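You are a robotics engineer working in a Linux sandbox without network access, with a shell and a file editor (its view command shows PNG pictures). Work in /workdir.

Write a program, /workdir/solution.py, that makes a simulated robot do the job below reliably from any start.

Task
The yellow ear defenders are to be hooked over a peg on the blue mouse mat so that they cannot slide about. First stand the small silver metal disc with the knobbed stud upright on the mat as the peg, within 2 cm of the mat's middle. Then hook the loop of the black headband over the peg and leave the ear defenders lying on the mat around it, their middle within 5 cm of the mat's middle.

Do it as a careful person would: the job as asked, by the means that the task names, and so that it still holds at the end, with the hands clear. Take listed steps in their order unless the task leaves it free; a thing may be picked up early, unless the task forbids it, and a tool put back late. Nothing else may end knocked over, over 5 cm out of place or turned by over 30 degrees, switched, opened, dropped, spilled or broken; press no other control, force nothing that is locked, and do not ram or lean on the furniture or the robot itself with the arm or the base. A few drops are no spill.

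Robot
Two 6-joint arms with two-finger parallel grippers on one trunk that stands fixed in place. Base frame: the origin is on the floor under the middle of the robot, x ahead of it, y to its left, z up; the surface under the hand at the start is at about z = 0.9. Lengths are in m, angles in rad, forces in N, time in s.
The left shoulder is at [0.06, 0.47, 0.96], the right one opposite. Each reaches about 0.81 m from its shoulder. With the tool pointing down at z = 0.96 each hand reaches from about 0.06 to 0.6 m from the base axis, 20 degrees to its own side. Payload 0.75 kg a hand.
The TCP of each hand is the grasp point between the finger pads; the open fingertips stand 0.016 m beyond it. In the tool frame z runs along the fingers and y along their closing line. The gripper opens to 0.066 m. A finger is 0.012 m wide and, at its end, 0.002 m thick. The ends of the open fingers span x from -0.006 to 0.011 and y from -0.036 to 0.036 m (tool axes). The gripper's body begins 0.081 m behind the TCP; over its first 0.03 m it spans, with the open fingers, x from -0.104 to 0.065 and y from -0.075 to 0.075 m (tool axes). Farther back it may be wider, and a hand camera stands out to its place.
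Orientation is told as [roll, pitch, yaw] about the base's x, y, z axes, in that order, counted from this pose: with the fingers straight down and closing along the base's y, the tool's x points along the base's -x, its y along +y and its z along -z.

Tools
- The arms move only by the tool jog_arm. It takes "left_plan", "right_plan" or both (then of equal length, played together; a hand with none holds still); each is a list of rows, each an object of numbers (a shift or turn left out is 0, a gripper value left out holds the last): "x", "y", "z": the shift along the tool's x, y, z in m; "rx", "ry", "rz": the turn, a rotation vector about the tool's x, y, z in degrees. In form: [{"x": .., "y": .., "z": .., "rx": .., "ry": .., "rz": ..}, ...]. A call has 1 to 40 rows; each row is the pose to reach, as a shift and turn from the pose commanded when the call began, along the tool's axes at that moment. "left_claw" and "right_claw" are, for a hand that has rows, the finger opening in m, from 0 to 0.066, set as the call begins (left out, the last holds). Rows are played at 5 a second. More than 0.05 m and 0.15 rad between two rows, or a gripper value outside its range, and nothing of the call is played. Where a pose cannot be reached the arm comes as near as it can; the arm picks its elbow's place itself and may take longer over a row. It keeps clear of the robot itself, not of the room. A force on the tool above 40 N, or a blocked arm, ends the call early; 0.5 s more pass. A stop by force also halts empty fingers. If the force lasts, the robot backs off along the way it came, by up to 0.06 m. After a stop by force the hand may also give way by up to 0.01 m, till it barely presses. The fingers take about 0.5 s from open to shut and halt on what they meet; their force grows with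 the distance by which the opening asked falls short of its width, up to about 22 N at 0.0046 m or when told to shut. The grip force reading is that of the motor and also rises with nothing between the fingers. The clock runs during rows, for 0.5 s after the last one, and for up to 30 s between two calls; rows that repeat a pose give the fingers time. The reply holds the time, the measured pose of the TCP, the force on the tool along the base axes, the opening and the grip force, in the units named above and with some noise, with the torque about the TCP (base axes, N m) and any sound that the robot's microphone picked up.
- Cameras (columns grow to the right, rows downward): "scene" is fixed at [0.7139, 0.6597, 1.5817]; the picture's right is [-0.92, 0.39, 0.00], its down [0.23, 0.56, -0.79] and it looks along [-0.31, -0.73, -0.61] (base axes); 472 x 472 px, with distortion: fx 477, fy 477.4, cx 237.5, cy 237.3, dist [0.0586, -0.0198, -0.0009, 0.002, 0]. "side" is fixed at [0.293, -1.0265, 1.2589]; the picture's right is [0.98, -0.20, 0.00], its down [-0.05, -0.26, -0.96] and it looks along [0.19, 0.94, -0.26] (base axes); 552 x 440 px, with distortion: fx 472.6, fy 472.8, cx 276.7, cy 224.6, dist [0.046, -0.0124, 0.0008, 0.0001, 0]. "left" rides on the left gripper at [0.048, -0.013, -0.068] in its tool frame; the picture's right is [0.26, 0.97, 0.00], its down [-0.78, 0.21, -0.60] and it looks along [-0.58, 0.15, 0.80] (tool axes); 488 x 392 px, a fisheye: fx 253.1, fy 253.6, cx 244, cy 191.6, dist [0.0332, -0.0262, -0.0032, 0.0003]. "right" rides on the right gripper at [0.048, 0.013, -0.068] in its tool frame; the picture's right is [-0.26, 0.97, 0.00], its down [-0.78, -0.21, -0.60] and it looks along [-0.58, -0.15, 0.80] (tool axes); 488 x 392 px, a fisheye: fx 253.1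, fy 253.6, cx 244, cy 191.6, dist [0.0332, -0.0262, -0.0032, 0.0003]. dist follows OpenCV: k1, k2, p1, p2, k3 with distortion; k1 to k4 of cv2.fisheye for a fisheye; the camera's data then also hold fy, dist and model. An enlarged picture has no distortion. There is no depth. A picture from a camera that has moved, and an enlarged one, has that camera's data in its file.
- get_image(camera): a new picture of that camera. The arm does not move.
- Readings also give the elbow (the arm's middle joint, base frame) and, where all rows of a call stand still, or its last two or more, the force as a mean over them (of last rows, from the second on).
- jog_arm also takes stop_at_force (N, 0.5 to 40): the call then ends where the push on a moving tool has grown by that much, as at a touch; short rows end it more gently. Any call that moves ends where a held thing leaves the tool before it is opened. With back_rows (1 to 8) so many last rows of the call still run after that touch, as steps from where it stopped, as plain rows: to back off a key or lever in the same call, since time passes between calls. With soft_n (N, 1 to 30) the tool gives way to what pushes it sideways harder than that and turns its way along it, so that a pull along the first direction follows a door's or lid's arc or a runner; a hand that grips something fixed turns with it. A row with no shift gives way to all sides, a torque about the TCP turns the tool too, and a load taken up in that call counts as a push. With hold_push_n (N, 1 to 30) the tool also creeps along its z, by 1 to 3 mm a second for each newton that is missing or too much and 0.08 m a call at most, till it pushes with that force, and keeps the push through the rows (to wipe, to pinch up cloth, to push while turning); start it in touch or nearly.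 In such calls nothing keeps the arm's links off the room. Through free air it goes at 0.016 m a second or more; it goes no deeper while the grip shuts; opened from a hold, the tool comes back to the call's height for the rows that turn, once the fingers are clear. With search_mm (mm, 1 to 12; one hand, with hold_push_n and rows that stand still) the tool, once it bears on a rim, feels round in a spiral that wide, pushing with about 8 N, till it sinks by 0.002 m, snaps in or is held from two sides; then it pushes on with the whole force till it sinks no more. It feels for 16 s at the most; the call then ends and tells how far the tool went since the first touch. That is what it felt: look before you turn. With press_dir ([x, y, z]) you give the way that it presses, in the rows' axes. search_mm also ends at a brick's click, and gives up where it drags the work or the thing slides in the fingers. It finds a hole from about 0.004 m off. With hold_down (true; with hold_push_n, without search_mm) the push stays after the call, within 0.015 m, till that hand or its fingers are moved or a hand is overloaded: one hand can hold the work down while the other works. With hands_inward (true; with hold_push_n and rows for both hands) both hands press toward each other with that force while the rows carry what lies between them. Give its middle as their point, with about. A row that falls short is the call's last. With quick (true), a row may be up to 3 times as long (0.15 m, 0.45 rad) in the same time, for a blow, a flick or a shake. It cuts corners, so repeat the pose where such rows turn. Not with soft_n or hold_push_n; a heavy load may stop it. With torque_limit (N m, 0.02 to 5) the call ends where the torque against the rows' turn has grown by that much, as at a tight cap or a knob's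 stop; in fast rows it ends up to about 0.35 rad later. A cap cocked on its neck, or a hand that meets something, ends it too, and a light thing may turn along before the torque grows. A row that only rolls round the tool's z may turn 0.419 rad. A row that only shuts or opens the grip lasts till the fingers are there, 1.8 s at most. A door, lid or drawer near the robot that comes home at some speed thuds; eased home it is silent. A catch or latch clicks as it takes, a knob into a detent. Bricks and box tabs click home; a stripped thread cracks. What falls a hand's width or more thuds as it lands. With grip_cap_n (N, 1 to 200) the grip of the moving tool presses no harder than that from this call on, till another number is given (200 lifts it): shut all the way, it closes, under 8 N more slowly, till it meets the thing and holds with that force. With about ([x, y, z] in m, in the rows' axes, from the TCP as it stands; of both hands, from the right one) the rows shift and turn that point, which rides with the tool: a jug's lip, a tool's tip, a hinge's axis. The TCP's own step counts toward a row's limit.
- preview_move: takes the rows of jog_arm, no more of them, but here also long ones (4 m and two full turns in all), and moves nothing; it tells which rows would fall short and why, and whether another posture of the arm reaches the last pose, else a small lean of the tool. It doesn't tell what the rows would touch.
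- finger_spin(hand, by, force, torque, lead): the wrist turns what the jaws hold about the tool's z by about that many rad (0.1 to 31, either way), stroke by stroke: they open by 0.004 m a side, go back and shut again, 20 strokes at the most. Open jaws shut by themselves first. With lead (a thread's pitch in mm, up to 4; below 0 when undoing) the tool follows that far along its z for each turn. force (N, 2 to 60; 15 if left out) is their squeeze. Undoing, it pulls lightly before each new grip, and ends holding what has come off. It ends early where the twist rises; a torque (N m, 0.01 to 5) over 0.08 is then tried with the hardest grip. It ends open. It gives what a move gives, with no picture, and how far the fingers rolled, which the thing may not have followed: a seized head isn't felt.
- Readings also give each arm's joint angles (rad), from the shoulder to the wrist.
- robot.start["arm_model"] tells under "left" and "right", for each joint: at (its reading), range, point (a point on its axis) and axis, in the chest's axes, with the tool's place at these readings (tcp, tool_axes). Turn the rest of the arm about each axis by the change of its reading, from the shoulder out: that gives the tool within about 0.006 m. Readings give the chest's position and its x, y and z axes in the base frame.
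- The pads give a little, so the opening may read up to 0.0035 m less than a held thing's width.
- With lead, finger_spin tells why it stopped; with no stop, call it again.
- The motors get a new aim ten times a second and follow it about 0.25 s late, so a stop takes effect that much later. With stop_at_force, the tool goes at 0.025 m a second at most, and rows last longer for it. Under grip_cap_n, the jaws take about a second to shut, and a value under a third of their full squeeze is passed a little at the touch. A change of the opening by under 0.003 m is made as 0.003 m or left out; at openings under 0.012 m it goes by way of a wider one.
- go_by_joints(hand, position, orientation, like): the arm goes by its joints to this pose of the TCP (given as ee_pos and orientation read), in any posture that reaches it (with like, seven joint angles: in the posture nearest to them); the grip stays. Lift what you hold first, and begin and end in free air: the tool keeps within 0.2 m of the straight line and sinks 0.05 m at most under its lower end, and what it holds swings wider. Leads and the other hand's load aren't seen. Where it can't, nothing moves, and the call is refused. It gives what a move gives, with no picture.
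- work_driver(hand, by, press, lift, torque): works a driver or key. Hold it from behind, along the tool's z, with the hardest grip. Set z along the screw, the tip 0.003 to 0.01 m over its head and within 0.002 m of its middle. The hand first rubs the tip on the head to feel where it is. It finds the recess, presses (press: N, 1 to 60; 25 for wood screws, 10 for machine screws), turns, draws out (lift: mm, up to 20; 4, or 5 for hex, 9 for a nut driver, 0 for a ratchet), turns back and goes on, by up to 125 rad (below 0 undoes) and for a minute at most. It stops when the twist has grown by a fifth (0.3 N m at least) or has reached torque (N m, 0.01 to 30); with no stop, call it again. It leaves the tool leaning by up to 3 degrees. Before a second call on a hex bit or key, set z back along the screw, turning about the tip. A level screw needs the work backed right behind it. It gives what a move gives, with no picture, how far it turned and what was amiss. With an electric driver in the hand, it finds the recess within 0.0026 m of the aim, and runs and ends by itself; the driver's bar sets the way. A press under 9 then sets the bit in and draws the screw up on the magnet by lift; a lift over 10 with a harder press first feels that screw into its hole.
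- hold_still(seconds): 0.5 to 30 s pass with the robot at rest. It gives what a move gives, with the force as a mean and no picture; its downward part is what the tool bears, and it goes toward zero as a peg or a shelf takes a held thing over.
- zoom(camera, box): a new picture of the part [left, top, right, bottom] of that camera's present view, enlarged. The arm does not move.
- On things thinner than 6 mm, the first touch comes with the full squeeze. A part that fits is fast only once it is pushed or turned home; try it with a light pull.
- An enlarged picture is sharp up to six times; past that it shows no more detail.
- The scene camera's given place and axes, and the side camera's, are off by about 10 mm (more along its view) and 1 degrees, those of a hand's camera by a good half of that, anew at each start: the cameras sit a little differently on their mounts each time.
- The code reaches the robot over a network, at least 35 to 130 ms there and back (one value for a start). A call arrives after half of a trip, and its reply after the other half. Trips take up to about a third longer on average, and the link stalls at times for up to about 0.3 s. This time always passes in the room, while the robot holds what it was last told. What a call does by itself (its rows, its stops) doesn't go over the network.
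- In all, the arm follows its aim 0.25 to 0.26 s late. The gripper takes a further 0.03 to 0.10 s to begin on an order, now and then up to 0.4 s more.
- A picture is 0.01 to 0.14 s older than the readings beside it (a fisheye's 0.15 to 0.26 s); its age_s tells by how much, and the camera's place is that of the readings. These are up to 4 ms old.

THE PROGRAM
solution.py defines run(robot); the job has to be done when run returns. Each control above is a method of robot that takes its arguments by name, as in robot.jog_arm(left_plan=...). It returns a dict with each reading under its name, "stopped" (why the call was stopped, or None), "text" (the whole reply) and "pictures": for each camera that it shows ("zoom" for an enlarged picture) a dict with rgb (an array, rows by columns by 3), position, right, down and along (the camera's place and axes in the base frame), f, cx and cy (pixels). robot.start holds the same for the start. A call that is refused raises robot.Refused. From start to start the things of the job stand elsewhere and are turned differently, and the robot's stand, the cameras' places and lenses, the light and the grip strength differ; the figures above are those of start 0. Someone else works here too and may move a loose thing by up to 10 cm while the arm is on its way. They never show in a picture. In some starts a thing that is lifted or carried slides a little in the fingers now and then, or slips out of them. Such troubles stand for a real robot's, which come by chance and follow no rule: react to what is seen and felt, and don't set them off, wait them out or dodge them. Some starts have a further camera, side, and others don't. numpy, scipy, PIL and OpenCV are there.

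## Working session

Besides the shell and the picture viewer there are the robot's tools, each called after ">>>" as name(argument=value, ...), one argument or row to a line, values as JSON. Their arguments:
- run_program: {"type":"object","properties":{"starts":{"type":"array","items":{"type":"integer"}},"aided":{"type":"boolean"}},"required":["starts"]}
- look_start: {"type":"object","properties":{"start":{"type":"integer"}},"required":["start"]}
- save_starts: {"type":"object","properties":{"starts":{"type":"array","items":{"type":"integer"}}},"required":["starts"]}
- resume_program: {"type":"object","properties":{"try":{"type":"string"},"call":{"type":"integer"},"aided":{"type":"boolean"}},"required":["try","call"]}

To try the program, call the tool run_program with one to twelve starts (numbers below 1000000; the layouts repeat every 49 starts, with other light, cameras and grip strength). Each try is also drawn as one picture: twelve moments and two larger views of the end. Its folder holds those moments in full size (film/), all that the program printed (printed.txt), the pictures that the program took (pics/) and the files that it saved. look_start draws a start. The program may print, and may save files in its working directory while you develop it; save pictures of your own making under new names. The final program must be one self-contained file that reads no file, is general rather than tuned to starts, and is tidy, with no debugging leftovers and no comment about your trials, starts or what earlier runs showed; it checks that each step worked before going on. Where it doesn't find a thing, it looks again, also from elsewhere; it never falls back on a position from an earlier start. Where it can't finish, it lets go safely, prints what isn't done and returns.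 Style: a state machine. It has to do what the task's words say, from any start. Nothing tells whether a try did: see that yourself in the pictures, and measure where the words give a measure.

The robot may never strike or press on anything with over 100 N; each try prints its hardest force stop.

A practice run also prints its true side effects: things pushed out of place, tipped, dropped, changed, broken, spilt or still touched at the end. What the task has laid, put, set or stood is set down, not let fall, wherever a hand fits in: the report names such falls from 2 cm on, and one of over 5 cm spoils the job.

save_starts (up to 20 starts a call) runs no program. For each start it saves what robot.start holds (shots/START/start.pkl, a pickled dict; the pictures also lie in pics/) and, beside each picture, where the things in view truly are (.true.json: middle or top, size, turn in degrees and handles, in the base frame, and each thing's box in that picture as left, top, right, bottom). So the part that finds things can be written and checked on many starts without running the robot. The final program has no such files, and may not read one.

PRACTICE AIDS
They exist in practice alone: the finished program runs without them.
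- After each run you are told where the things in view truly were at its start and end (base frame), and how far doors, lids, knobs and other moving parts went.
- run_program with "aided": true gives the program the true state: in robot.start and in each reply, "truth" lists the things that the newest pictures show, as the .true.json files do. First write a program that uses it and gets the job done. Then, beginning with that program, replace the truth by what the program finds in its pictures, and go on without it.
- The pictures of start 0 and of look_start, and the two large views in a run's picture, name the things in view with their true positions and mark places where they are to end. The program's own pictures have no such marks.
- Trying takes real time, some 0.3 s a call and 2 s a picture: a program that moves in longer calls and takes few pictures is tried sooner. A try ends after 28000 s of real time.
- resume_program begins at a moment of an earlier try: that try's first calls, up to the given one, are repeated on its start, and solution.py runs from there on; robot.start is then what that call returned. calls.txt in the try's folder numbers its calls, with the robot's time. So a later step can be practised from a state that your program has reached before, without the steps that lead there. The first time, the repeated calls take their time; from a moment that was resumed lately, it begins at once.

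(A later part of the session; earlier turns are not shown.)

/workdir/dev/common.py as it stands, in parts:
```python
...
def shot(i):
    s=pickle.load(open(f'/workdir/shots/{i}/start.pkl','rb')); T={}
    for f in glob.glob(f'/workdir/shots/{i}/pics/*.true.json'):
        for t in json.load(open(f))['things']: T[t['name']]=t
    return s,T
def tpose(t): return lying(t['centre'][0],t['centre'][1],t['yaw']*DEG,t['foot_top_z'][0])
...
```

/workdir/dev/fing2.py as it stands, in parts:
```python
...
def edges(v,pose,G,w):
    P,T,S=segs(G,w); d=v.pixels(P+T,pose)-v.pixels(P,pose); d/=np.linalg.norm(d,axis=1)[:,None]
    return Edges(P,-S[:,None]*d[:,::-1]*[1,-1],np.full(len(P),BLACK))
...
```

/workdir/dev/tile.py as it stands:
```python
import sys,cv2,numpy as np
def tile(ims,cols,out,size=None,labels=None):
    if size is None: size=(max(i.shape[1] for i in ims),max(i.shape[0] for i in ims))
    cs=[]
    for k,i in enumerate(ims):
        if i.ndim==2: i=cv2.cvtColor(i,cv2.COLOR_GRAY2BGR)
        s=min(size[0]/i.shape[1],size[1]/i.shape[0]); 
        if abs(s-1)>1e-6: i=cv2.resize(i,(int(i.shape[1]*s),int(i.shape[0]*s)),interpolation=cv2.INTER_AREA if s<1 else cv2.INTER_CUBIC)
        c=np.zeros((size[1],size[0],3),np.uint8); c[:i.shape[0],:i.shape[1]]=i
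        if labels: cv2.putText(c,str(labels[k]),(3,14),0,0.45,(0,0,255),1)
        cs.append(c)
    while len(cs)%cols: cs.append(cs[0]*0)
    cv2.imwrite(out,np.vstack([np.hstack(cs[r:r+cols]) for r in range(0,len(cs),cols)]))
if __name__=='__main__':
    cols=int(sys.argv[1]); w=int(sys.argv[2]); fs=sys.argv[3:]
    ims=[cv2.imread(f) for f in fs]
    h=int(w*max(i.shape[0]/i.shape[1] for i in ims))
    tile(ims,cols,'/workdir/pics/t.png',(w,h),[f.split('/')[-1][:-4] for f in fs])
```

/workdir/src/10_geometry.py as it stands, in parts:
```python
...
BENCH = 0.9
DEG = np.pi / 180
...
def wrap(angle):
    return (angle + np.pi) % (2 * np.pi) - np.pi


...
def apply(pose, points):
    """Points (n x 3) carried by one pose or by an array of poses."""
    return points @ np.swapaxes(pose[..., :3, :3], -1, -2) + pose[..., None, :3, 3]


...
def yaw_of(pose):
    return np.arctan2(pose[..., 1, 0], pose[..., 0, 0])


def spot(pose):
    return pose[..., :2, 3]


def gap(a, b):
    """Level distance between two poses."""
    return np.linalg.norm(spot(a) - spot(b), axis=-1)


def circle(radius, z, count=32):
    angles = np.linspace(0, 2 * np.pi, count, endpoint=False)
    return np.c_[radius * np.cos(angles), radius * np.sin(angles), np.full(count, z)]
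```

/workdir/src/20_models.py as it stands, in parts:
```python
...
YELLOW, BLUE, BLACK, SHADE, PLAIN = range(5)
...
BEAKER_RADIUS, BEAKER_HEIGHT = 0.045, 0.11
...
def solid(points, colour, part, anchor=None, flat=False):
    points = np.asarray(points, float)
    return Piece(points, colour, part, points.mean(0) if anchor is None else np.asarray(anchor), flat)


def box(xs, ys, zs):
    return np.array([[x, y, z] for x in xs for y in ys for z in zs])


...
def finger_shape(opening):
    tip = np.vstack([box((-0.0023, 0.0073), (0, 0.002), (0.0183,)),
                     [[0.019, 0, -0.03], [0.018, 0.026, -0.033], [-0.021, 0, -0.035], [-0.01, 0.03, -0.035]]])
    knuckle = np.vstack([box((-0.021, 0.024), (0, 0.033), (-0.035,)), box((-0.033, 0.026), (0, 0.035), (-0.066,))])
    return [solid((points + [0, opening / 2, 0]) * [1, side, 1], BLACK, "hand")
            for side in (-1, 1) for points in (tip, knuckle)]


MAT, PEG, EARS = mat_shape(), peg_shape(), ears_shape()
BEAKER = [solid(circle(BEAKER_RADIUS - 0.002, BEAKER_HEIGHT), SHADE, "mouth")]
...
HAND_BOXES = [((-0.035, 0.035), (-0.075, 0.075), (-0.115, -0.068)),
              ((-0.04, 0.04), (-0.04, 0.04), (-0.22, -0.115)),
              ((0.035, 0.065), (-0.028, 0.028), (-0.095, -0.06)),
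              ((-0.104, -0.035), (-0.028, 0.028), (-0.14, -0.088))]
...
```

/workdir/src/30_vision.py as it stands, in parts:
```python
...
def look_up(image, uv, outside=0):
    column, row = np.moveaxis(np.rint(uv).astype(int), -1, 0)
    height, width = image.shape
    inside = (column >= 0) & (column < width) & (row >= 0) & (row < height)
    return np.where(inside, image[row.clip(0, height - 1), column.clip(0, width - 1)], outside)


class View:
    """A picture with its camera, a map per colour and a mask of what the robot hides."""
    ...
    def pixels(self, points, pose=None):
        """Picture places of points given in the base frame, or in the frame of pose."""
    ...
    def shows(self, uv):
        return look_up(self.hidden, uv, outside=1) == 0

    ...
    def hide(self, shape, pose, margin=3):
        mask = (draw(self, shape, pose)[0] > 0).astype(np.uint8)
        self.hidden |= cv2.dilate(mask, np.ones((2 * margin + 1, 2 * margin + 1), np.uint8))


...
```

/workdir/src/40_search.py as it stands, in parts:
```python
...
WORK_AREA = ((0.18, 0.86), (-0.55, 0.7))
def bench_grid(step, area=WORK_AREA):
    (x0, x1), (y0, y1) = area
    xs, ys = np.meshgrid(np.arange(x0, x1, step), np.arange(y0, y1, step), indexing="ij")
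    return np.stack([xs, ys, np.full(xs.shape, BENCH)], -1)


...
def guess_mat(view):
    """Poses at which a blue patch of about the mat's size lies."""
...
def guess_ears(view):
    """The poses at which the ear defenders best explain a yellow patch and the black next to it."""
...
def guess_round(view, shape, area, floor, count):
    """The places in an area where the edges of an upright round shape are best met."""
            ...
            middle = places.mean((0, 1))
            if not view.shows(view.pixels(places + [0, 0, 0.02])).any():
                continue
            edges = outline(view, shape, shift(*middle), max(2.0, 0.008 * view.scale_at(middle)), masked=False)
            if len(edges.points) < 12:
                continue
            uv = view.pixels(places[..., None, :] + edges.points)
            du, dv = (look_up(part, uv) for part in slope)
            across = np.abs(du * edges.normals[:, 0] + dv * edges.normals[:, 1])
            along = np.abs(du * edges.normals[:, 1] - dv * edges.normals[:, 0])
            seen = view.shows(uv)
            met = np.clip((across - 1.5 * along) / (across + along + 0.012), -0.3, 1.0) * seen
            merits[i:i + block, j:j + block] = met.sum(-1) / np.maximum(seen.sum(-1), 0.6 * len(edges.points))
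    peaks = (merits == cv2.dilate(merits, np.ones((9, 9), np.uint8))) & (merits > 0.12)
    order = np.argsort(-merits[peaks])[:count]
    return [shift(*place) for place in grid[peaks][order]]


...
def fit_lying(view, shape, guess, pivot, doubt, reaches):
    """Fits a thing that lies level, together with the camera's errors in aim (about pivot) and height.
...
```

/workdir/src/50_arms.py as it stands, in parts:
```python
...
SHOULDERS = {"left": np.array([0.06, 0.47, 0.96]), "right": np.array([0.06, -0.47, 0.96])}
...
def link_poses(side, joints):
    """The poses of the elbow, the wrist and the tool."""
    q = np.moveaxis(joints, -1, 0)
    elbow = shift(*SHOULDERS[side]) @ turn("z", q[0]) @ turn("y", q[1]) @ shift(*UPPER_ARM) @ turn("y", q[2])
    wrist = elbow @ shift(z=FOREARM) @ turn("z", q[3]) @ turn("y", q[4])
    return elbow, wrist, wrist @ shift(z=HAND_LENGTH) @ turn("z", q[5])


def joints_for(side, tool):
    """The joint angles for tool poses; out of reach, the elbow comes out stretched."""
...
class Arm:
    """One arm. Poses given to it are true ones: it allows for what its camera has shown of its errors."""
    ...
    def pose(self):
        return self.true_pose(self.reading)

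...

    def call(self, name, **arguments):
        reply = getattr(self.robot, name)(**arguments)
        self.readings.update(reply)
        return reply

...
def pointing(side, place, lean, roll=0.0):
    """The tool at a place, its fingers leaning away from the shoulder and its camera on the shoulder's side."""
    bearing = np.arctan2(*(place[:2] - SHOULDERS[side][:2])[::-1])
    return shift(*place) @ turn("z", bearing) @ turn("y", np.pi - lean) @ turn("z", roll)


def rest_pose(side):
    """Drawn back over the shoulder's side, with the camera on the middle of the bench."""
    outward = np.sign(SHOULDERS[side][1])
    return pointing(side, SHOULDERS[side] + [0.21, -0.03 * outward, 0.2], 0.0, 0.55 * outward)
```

View /workdir/pics/t.png

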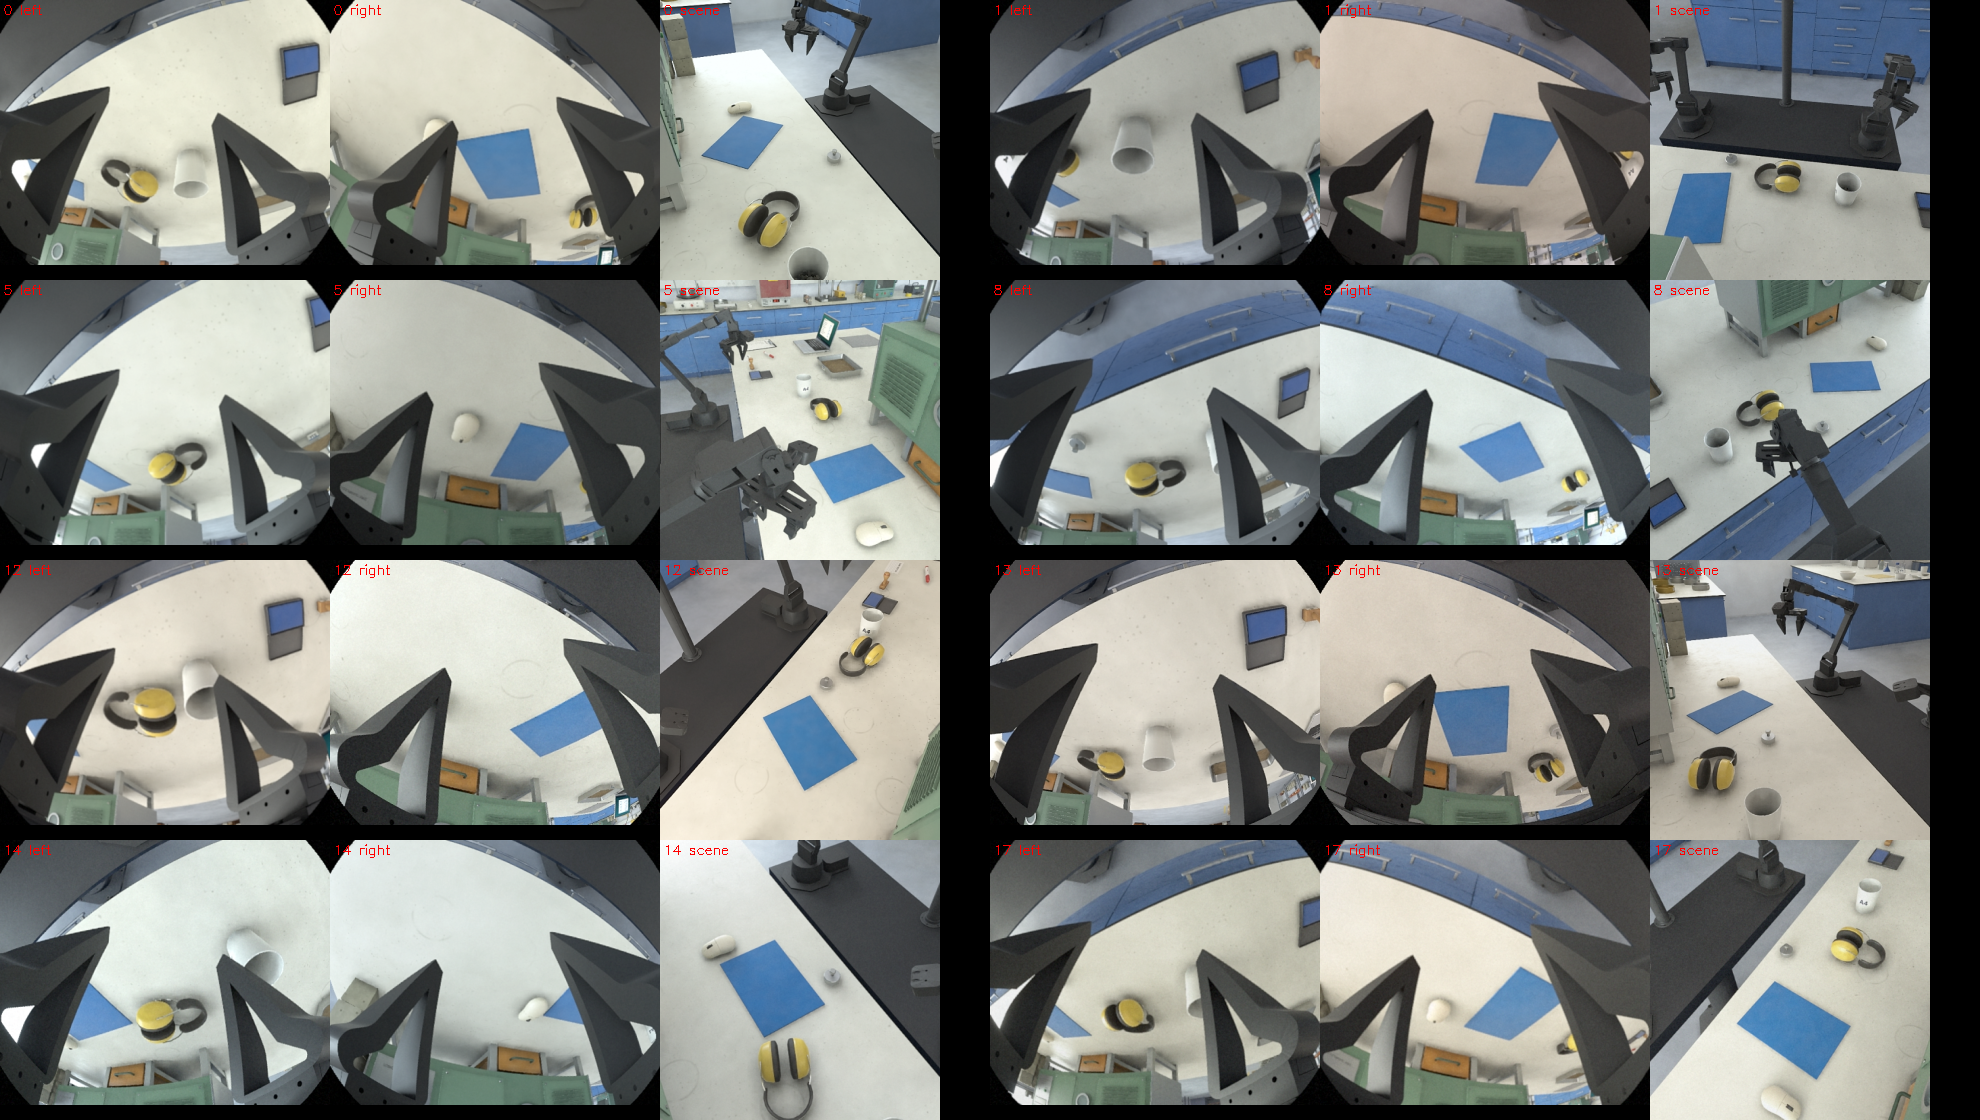

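```bash
cd /workdir && python3 - <<'EOF'
s=open('src/40_search.py').read()
s=s.replace("""            across = np.abs(du * edges.normals[:, 0] + dv * edges.normals[:, 1])
""","""            across = du * edges.normals[:, 0] + dv * edges.normals[:, 1]
            across = np.where(edges.colours == PLAIN, np.abs(across), across)
""")
s=s.replace("(across + along + 0.012), -0.3, 1.0)","(np.abs(across) + along + 0.012), -0.3, 1.0)")
s+='''

def find_bench_edge(view):
    """How far ahead of the robot the bench begins, or None if the picture does not show it."""
    grid = bench_grid(0.005, ((0.1, 0.6), (-0.4, 0.4)))
    uv = view.pixels(grid)
    seen = view.shows(uv)
    unlike = (look_up(view.maps[PLAIN], uv) < -0.2) | (look_up(view.maps[BLUE], uv) > 0.1)
    off = (seen.sum(1) > 15) & ((unlike & seen).sum(1) > 0.7 * seen.sum(1))
    return grid[off, 0, 0].max() + 0.005 if off.any() else None


def mouth_depth(view, pose):
    """How much darker the inside of a beaker's mouth is than what lies around it."""
    inner, outer = (view.pixels(circle(share * BEAKER_RADIUS, BEAKER_HEIGHT), pose) for share in (0.6, 1.25))
    seen = view.shows(inner) & view.shows(outer)
    steps = look_up(view.maps[PLAIN], outer) - look_up(view.maps[PLAIN], inner)
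    return np.percentile(steps[seen], 25) if seen.sum() > 8 else 0.0
'''
open('src/40_search.py','w').write(s)
s=open('src/50_arms.py').read()
s=s.replace('''    def call(self, name''','''    def shape(self):
        """The room that the arm takes up, in the base frame."""
        elbow, wrist, _ = link_poses(self.side, joints_for(self.side, self.reading))
        ends = [SHOULDERS[self.side] - [0, 0, 0.05], elbow[:3, 3], wrist[:3, 3]]
        around = box(*[(-0.04, 0.04)] * 3)
        pieces = [np.vstack([a + around, b + around]) for a, b in zip(ends, ends[1:])]
        pieces += [apply(self.pose, box(*sides)) for sides in HAND_BOXES]
        pieces += [apply(self.pose, piece.points) for piece in finger_shape(self.opening)]
        return [solid(points, BLACK, "arm") for points in pieces]

    def call(self, name''')
a=s.index("def rest_pose")
s=s[:a]+'''def overlooking(side, bearing):
    """High up and drawn back, with the camera on the bench in the direction of the bearing."""
    return pointing(side, SHOULDERS[side] + [0.3 * np.cos(bearing), 0.3 * np.sin(bearing), 0.26], 30 * DEG)
'''
open('src/50_arms.py','w').write(s)
EOF
cat > dev/t_fixed.py <<'EOF'
from common import *
def doubt(xy,yaw,aim,h): return np.diag([xy,xy,yaw,aim,aim,aim,h])**2
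flat=lambda g:BENCH
for i in range(int(sys.argv[1]),int(sys.argv[2])):
    s,T=shot(i)
    dr=[t for n,t in T.items() if 'bench front' in n]; edge0=dr[0]['centre'][0]-0.189 if dr else 0
    for cam in('scene','side'):
        t0=time.time(); v=View(s['pictures'][cam]); out=f'{i:2d}{cam[:2]}'
        for h in SHOULDERS: v.hide(Arm(None,s,h).shape(),np.eye(4),4)
        def err(p,n,sym=360): 
            t=tpose(T[n]); return '%3d %3d %3d'%(*((spot(p)-spot(t))*1000),wrap((yaw_of(p)-yaw_of(t))*360/sym)*sym/360/DEG)
        fs=sorted([fit_lying(v,MAT,g,v.pose[:3,3],doubt(0.03,0.1,0.012,0.012),(14,10,6,4,3,3)) for g in guess_mat(v)],key=lambda f:-f[2].score)
        matp=None
        if fs:
            p,c,f=fs[0]; out+=f' mat {err(p,"mouse mat",180)[:7]} s{f.score:.2f}'
            if f.score>0.6: v.pose=c@v.pose; matp=p
        else: out+=' mat none'
        fs=sorted([fit_lying(v,EARS,g,v.pose[:3,3],doubt(0.03,0.3,0.002,0.005),(7,5,4,3,3)) for g in guess_ears(v)],key=lambda f:-f[2].score)
        if fs:
            p,c,f=fs[0]; out+=f' | ear {err(p,"ear defenders")} s{f.score:.2f}'; v.hide(EARS,p,2)
        else: out+=' | ear none'
        hid=v.hidden.copy()
        if matp is not None: v.hide(MAT,matp,2)
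        e=find_bench_edge(v); out+=' | edge '+('none' if e is None else '%4d'%((e-edge0)*1000)); v.hidden=hid
        area=((e or 0.2,0.8),WORK_AREA[1])
        for sh,n in((PEG,'pull-off dolly'),(BEAKER,'gravel cup')):
            fs=sorted([fit_lying(v,sh,g,v.pose[:3,3],doubt(0.01,0.001,0.001,0.003),(3,2,2))+(k,) for k,g in enumerate(guess_round(v,sh,area,flat,8))],key=lambda f:-f[2].score)
            fs=[f for f in fs if f[2].count>15]
            ok=[k for k,f in enumerate(fs) if n in T and gap(f[0],tpose(T[n]))<0.07]; bad=[f for k,f in enumerate(fs) if k not in ok]
            d=lambda f: f' d{mouth_depth(v,f[0]):.2f}' if sh is BEAKER else ''
            out+=f' | {n[:4]} '+(f'{err(fs[ok[0]][0],n)[:7]} s{fs[ok[0]][2].score:.2f}{d(fs[ok[0]])}' if ok else '    none     ')+(f' bad{bad[0][2].score:.2f}{d(bad[0])}' if bad else '')
        print(out,flush=True)
EOF
(python3 dev/t_fixed.py 0 20 > /tmp/a.txt & python3 dev/t_fixed.py 20 40 > /tmp/b.txt; wait); cat /tmp/a.txt /tmp/b.txt | sort -k1.3,1.4 -s
```

```text
 0sc mat  -9  -9 s0.96 | ear  -7 -11   0 s0.92 | edge   -4 | pull  -8  -5 s0.93 bad0.64 | grav     none      bad1.00 d0.32
 1sc mat   8 -17 s0.83 | ear   6 -17   0 s0.98 | edge   10 | pull   7 -17 s0.89 bad0.70 | grav   9 -17 s0.67 d0.32 bad0.76 d0.00
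 2sc mat   6   0 s0.96 | ear   3  -4   0 s0.95 | edge   -9 | pull   5  -1 s0.86 bad0.77 | grav     none      bad0.39 d0.19
 3sc mat  -3  11 s0.92 | ear   5   9  -1 s0.94 | edge   -4 | pull   3  14 s0.83 bad0.75 | grav     none      bad0.71 d0.16
 4sc mat none | ear -16 -41   0 s0.63 | edge  -14 | pull -19 -35 s0.86 bad0.54 | grav     none      bad0.45 d-0.04
 5sc mat  16  24 s1.00 | ear  20  29   0 s0.89 | edge   20 | pull  16  27 s0.80 bad0.65 | grav     none      bad0.65 d0.01
 6sc mat  -6  12 s1.00 | ear  -8  18   0 s0.99 | edge   -4 | pull  -9  16 s0.91 bad0.48 | grav -10  21 s0.79 d0.11 bad0.41 d0.01
 7sc mat   4   2 s1.00 | ear   0   9   0 s0.99 | edge   -9 | pull   2   4 s0.88 bad0.63 | grav   0   8 s0.79 d0.15 bad0.64 d0.14
 8sc mat -19 -13 s0.95 | ear -10 -14   0 s0.97 | edge  -14 | pull -14  -9 s0.91 bad0.47 | grav  -7  -9 s0.81 d0.39 bad0.35 d0.00
 9sc mat -15  -3 s0.93 | ear -12  -4   0 s0.97 | edge  -14 | pull -16  -1 s0.86 bad0.60 | grav -11  -2 s1.00 d0.42 bad0.46 d0.28
10sc mat   7 -13 s1.00 | ear   2 -14   0 s0.94 | edge  235 | pull   4 -18 s0.86 bad0.67 | grav   3 -11 s0.94 d0.47 bad0.57 d0.15
11sc mat   3  15 s0.93 | ear   7  22   0 s0.97 | edge    5 | pull   2  22 s0.84 bad0.60 | grav   8  28 s0.71 d0.04 bad0.60 d0.00
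12sc mat  -2  13 s1.00 | ear  -7  20   0 s0.96 | edge    0 | pull  -5  16 s0.81 bad0.49 | grav  -8  21 s0.59 d-0.63 bad0.46 d-0.03
13sc mat   9 -18 s0.86 | ear   9 -24   0 s0.88 | edge   10 | pull   8 -19 s0.84 bad0.66 | grav   7 -18 s1.00 d0.41 bad0.53 d0.32
14sc mat   1  -2 s1.00 | ear  -2  -2   1 s0.95 | edge    0 | pull  -1  -5 s0.84 bad0.65 | grav     none      bad0.33 d0.00
15sc mat  11 -13 s0.96 | ear   4 -15   0 s0.95 | edge   10 | pull   8 -14 s0.91 bad0.62 | grav   0 -13 s1.00 d0.40 bad0.65 d0.00
16sc mat  -9 -23 s0.99 | ear  -6 -20   0 s0.96 | edge  135 | pull     none      bad0.50 | grav     none      bad0.25 d0.13
17sc mat   3  18 s1.00 | ear   5  24   0 s0.98 | edge    0 | pull   2  25 s0.95 bad0.44 | grav     none      bad0.59 d-0.00
18sc mat  -6  -7 s0.99 | ear  -8  -7   0 s0.95 | edge   -4 | pull  -7  -5 s0.86 bad0.79 | grav     none      bad0.41 d-0.02
19sc mat -14  -8 s0.95 | ear -13  -8   0 s0.92 | edge  -14 | pull -17  -9 s0.91 bad0.49 | grav -13  -7 s1.00 d0.18 bad0.31 d0.02
20sc mat   8   9 s1.00 | ear  12  14   0 s0.97 | edge   10 | pull  10  11 s0.82 bad0.52 | grav  14  17 s0.54 d-0.72 bad0.71 d0.65
21sc mat -11  -3 s0.98 | ear  -8   3   0 s0.92 | edge  -14 | pull -14   0 s0.96 bad0.61 | grav  -8   3 s0.98 d0.25 bad0.74 d-0.01
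22sc mat  -4   9 s0.99 | ear  -3   9   0 s0.83 | edge   -4 | pull  -7  10 s0.93 bad0.59 | grav     none      bad0.53 d-0.24
23sc mat  -5  -4 s1.00 | ear -11   2   1 s0.94 | edge   -4 | pull -10  -3 s0.88 bad0.51 | grav -12   0 s0.49 d-0.73 bad0.47 d0.47
24sc mat   0 -25 s0.95 | ear  -5 -28   0 s0.74 | edge  225 | pull  -2 -32 s0.98 bad0.52 | grav  -3 -23 s0.90 d0.26 bad0.71 d0.13
25sc mat  -5 -28 s0.99 | ear  -9 -28   0 s0.97 | edge   -4 | pull  -7 -29 s0.88 bad0.81 | grav  -6 -25 s0.86 d0.34 bad0.52 d0.00
26sc mat -32  -8 s0.96 | ear -22   2  -2 s0.81 | edge  -34 | pull -33  -2 s0.83 bad0.58 | grav -14  -1 s1.00 d0.34 bad0.62 d-0.07
27sc mat  19 -11 s0.99 | ear   9 -10   1 s0.96 | edge   15 | pull  14 -14 s0.92 bad0.54 | grav     none      bad1.00 d0.41
28sc mat  -1 -13 s0.95 | ear  -4  -8   0 s0.80 | edge   -9 | pull  -6 -15 s0.83 bad0.64 | grav  -5  -7 s1.00 d0.15 bad0.63 d-0.07
29sc mat  10   6 s1.00 | ear   9   8   0 s0.96 | edge   10 | pull   8   6 s0.95 bad0.51 | grav   5  10 s1.00 d0.45 bad0.37 d0.15
30sc mat   1  17 s0.99 | ear  -3  16   0 s0.93 | edge    0 | pull   0  18 s0.96 bad0.58 | grav     none      bad0.58 d-0.33
31sc mat -33   1 s0.99 | ear -36   0   0 s0.91 | edge  -54 | pull -39  -1 s0.87 bad0.62 | grav -34   1 s1.00 d0.45 bad0.45 d0.00
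32sc mat  20 -18 s0.88 | ear  16 -17   0 s0.97 | edge   20 | pull  17 -22 s0.85 bad0.40 | grav     none      bad0.61 d0.25
33sc mat   2  -9 s0.99 | ear  -3  -5   1 s0.95 | edge   -9 | pull   0 -10 s0.90 bad0.58 | grav  -3  -4 s0.88 d0.24 bad0.67 d0.54
34sc mat  -1 -29 s0.99 | ear   1 -23   0 s0.98 | edge    0 | pull   0 -26 s0.81 bad0.48 | grav     none      bad0.63 d0.03
35sc mat   1  15 s1.00 | ear   6  20   0 s0.99 | edge    0 | pull   3  20 s0.77 bad0.54 | grav   8  24 s0.67 d0.09 bad0.44 d0.21
36sc mat  -4   0 s1.00 | ear  -1   2  -1 s0.98 | edge   -4 | pull  -6   5 s0.87 bad0.65 | grav     none      bad0.63 d0.00
37sc mat   4  -7 s1.00 | ear   7  -4   0 s0.93 | edge    5 | pull   5   2 s0.80 bad0.69 | grav  13   2 s1.00 d0.00 bad0.61 d0.23
38sc mat   3   7 s0.99 | ear   7  12  -1 s0.94 | edge    5 | pull   5  12 s0.78 bad0.55 | grav   9  16 s0.53 d-0.12 bad0.55 d0.06
39sc mat  -8  -5 s1.00 | ear  -9  -5   0 s0.96 | edge  -59 | pull  -7  -6 s0.80 bad0.70 | grav  -8  -2 s0.61 d-0.01 bad0.45 d-0.05
 0si mat   5  20 s0.93 | ear 336 -498  91 s0.14 | edge   -4 | pull  -3  22 s0.91 bad0.46 | grav     none      bad1.00 d0.21
 1si mat  17  -3 s0.99 | ear  16   2   0 s0.87 | edge   15 | pull  12  -1 s0.84 bad0.49 | grav  22   9 s0.54 d-0.12 bad0.47 d0.04
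 2si mat -11 -17 s0.93 | ear -14 -11  -1 s0.74 | edge  -14 | pull -15 -16 s0.91 bad0.55 | grav -13  -7 s0.62 d-0.78 bad0.58 d0.06
 3si mat  -9 -19 s0.98 | ear  -4  -4   0 s0.68 | edge  -24 | pull  -8  -7 s0.95 bad0.55 | grav     none      bad0.70 d0.13
 4si mat  -7 -17 s0.96 | ear  -4  -1   0 s0.77 | edge   -9 | pull -12 -10 s0.84 bad0.50 | grav     none      bad0.81 d0.22
 5si mat   8 -21 s1.00 | ear   8 -10   0 s0.80 | edge    5 | pull   5 -12 s0.85 bad0.47 | grav     none      bad0.84 d0.25
 6si mat  -1 -24 s0.98 | ear  -2 -11   0 s0.81 | edge    0 | pull  -1 -10 s0.88 bad0.52 | grav     none      bad0.91 d0.38
 7si mat  17 -27 s1.00 | ear   9 -11   0 s0.84 | edge   10 | pull  11 -15 s0.92 bad0.53 | grav     none      bad0.51 d-0.18
 8si mat  -3 -34 s0.85 | ear  -1 -23   0 s0.68 | edge -114 | pull  -5 -26 s0.81 bad0.60 | grav  -3 -14 s1.00 d0.28 bad0.55 d0.16
 9si mat   9   3 s1.00 | ear   8  13  -1 s0.90 | edge   10 | pull   6   6 s0.88 bad0.44 | grav   6  34 s0.46 d-0.25 bad0.54 d0.00
10si mat  -6 -28 s0.64 | ear -11 -23   0 s0.91 | edge  225 | pull -11 -33 s0.90 bad0.58 | grav     none      bad0.79 d0.61
11si mat   0 -30 s0.96 | ear  -3  -3   0 s0.48 | edge  -14 | pull -12 -26 s0.95 bad0.40 | grav   3 -53 s0.33 d0.00 bad0.77 d0.21
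12si mat none | ear  -8  -1   0 s0.85 | edge   -4 | pull  -7   3 s0.91 bad0.61 | grav  -6   3 s0.55 d-0.52 bad0.95 d0.41
13si mat  -7   2 s0.98 | ear  -6  11   0 s0.98 | edge  -14 | pull  -9  10 s0.92 bad0.51 | grav  -9  27 s0.73 d0.09 bad0.67 d0.29
14si mat none | ear -48 -99 -178 s0.77 | edge  335 | pull     none      bad0.79 | grav     none      bad0.65 d0.19
15si mat none | ear   1   7   0 s0.82 | edge   -9 | pull -11  -5 s0.91 bad0.80 | grav     none      bad0.94 d0.28
16si mat  -1  12 s1.00 | ear  -3  10   1 s0.95 | edge   -4 | pull  -3  10 s0.92 bad0.60 | grav     none      bad0.80 d0.03
17si mat   6 -28 s1.00 | ear   4 -13   0 s0.78 | edge  -74 | pull   3 -19 s0.82 bad0.73 | grav     none      bad0.55 d0.25
18si mat   0   8 s0.99 | ear   0  17   0 s0.85 | edge    0 | pull  -1  11 s0.85 bad0.49 | grav   0  42 s0.80 d0.07 bad0.48 d-0.15
19si mat -29 -14 s0.83 | ear -31 -10   0 s0.91 | edge  -39 | pull -41 -17 s0.86 bad0.72 | grav     none      bad0.72 d0.57
20si mat   5  20 s0.99 | ear   8  27   1 s0.97 | edge    5 | pull   7  27 s0.93 bad0.60 | grav     none      bad0.64 d0.01
21si mat -24 -13 s0.83 | ear -27  -6  -1 s0.89 | edge  -34 | pull -31 -10 s0.96 bad0.51 | grav     none      bad0.56 d0.56
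22si mat  17 -13 s0.95 | ear  29  -8   0 s0.91 | edge   25 | pull  22 -11 s0.88 bad0.47 | grav     none      bad0.62 d0.03
23si mat   9 -14 s0.99 | ear   7   1   1 s0.70 | edge    5 | pull   3  -5 s0.86 bad0.49 | grav     none      bad0.69 d0.29
24si mat  20  15 s0.96 | ear  17  25   1 s0.89 | edge  245 | pull  13  19 s0.92 bad0.29 | grav     none      bad0.68 d-0.00
25si mat -10  -7 s0.94 | ear -10  -2   0 s0.81 | edge  -14 | pull -18  -6 s0.83 bad0.30 | grav     none      bad0.65 d-0.01
26si mat  19 -36 s0.95 | ear   9 -23   0 s0.91 | edge  -74 | pull  11 -28 s0.71 bad0.59 | grav  10 -19 s1.00 d0.28 bad0.48 d0.16
27si mat -10   4 s1.00 | ear -17  13   0 s0.97 | edge  -14 | pull -14   4 s0.98 bad0.52 | grav     none      bad0.55 d0.01
28si mat  -1   4 s0.99 | ear  -3  13   0 s0.90 | edge   -9 | pull  -6   9 s0.85 bad0.58 | grav     none      bad0.67 d0.15
29si mat  -3 -33 s0.95 | ear  -2 -24   0 s0.85 | edge   -9 | pull  -7 -31 s0.71 bad0.74 | grav  -1 -16 s1.00 d0.23 bad0.89 d0.31
30si mat -23  -8 s0.70 | ear -26  -5   1 s0.79 | edge  -29 | pull -30 -14 s0.85 bad0.48 | grav -36   2 s0.71 d-0.49 bad0.50 d0.20
31si mat  -2 -21 s0.99 | ear  -2 -11   0 s0.85 | edge   -4 | pull  -7 -19 s0.87 bad0.42 | grav     none      bad0.90 d0.24
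32si mat   5  14 s0.98 | ear   4  14   0 s0.97 | edge    5 | pull   2  12 s0.78 bad0.60 | grav     none      bad0.85 d0.16
33si mat   3  23 s0.90 | ear  -6  25   1 s0.95 | edge   -9 | pull  -5  23 s0.88 bad0.54 | grav   0  68 s0.68 d0.04 bad0.95 d0.19
34si mat   6 -27 s0.98 | ear   5 -14   0 s0.80 | edge    5 | pull   3 -20 s0.78 bad0.58 | grav     none      bad0.90 d0.24
35si mat  -5 -25 s0.83 | ear  -2 -11   0 s0.87 | edge  -19 | pull     none      bad0.60 | grav  -9 -13 s1.00 d0.23 bad0.79 d0.24
36si mat  14 -30 s0.99 | ear  10 -13   0 s0.83 | edge   10 | pull   9 -24 s0.86 bad0.60 | grav     none      bad0.65 d0.14
37si mat none | ear  -8  -3  -1 s0.75 | edge   -4 | pull  -3  11 s0.78 bad0.51 | grav  -3   3 s1.00 d0.23 bad0.91 d0.30
38si mat  -7 -42 s0.92 | ear  -2 -19   0 s0.77 | edge   -9 | pull  -8 -28 s0.94 bad0.62 | grav  -4 -17 s0.99 d0.31 bad0.87 d0.16
39si mat none | ear -13  -5   0 s0.88 | edge  -14 | pull -19  -9 s0.90 bad0.54 | grav     none      bad0.91 d0.30
```

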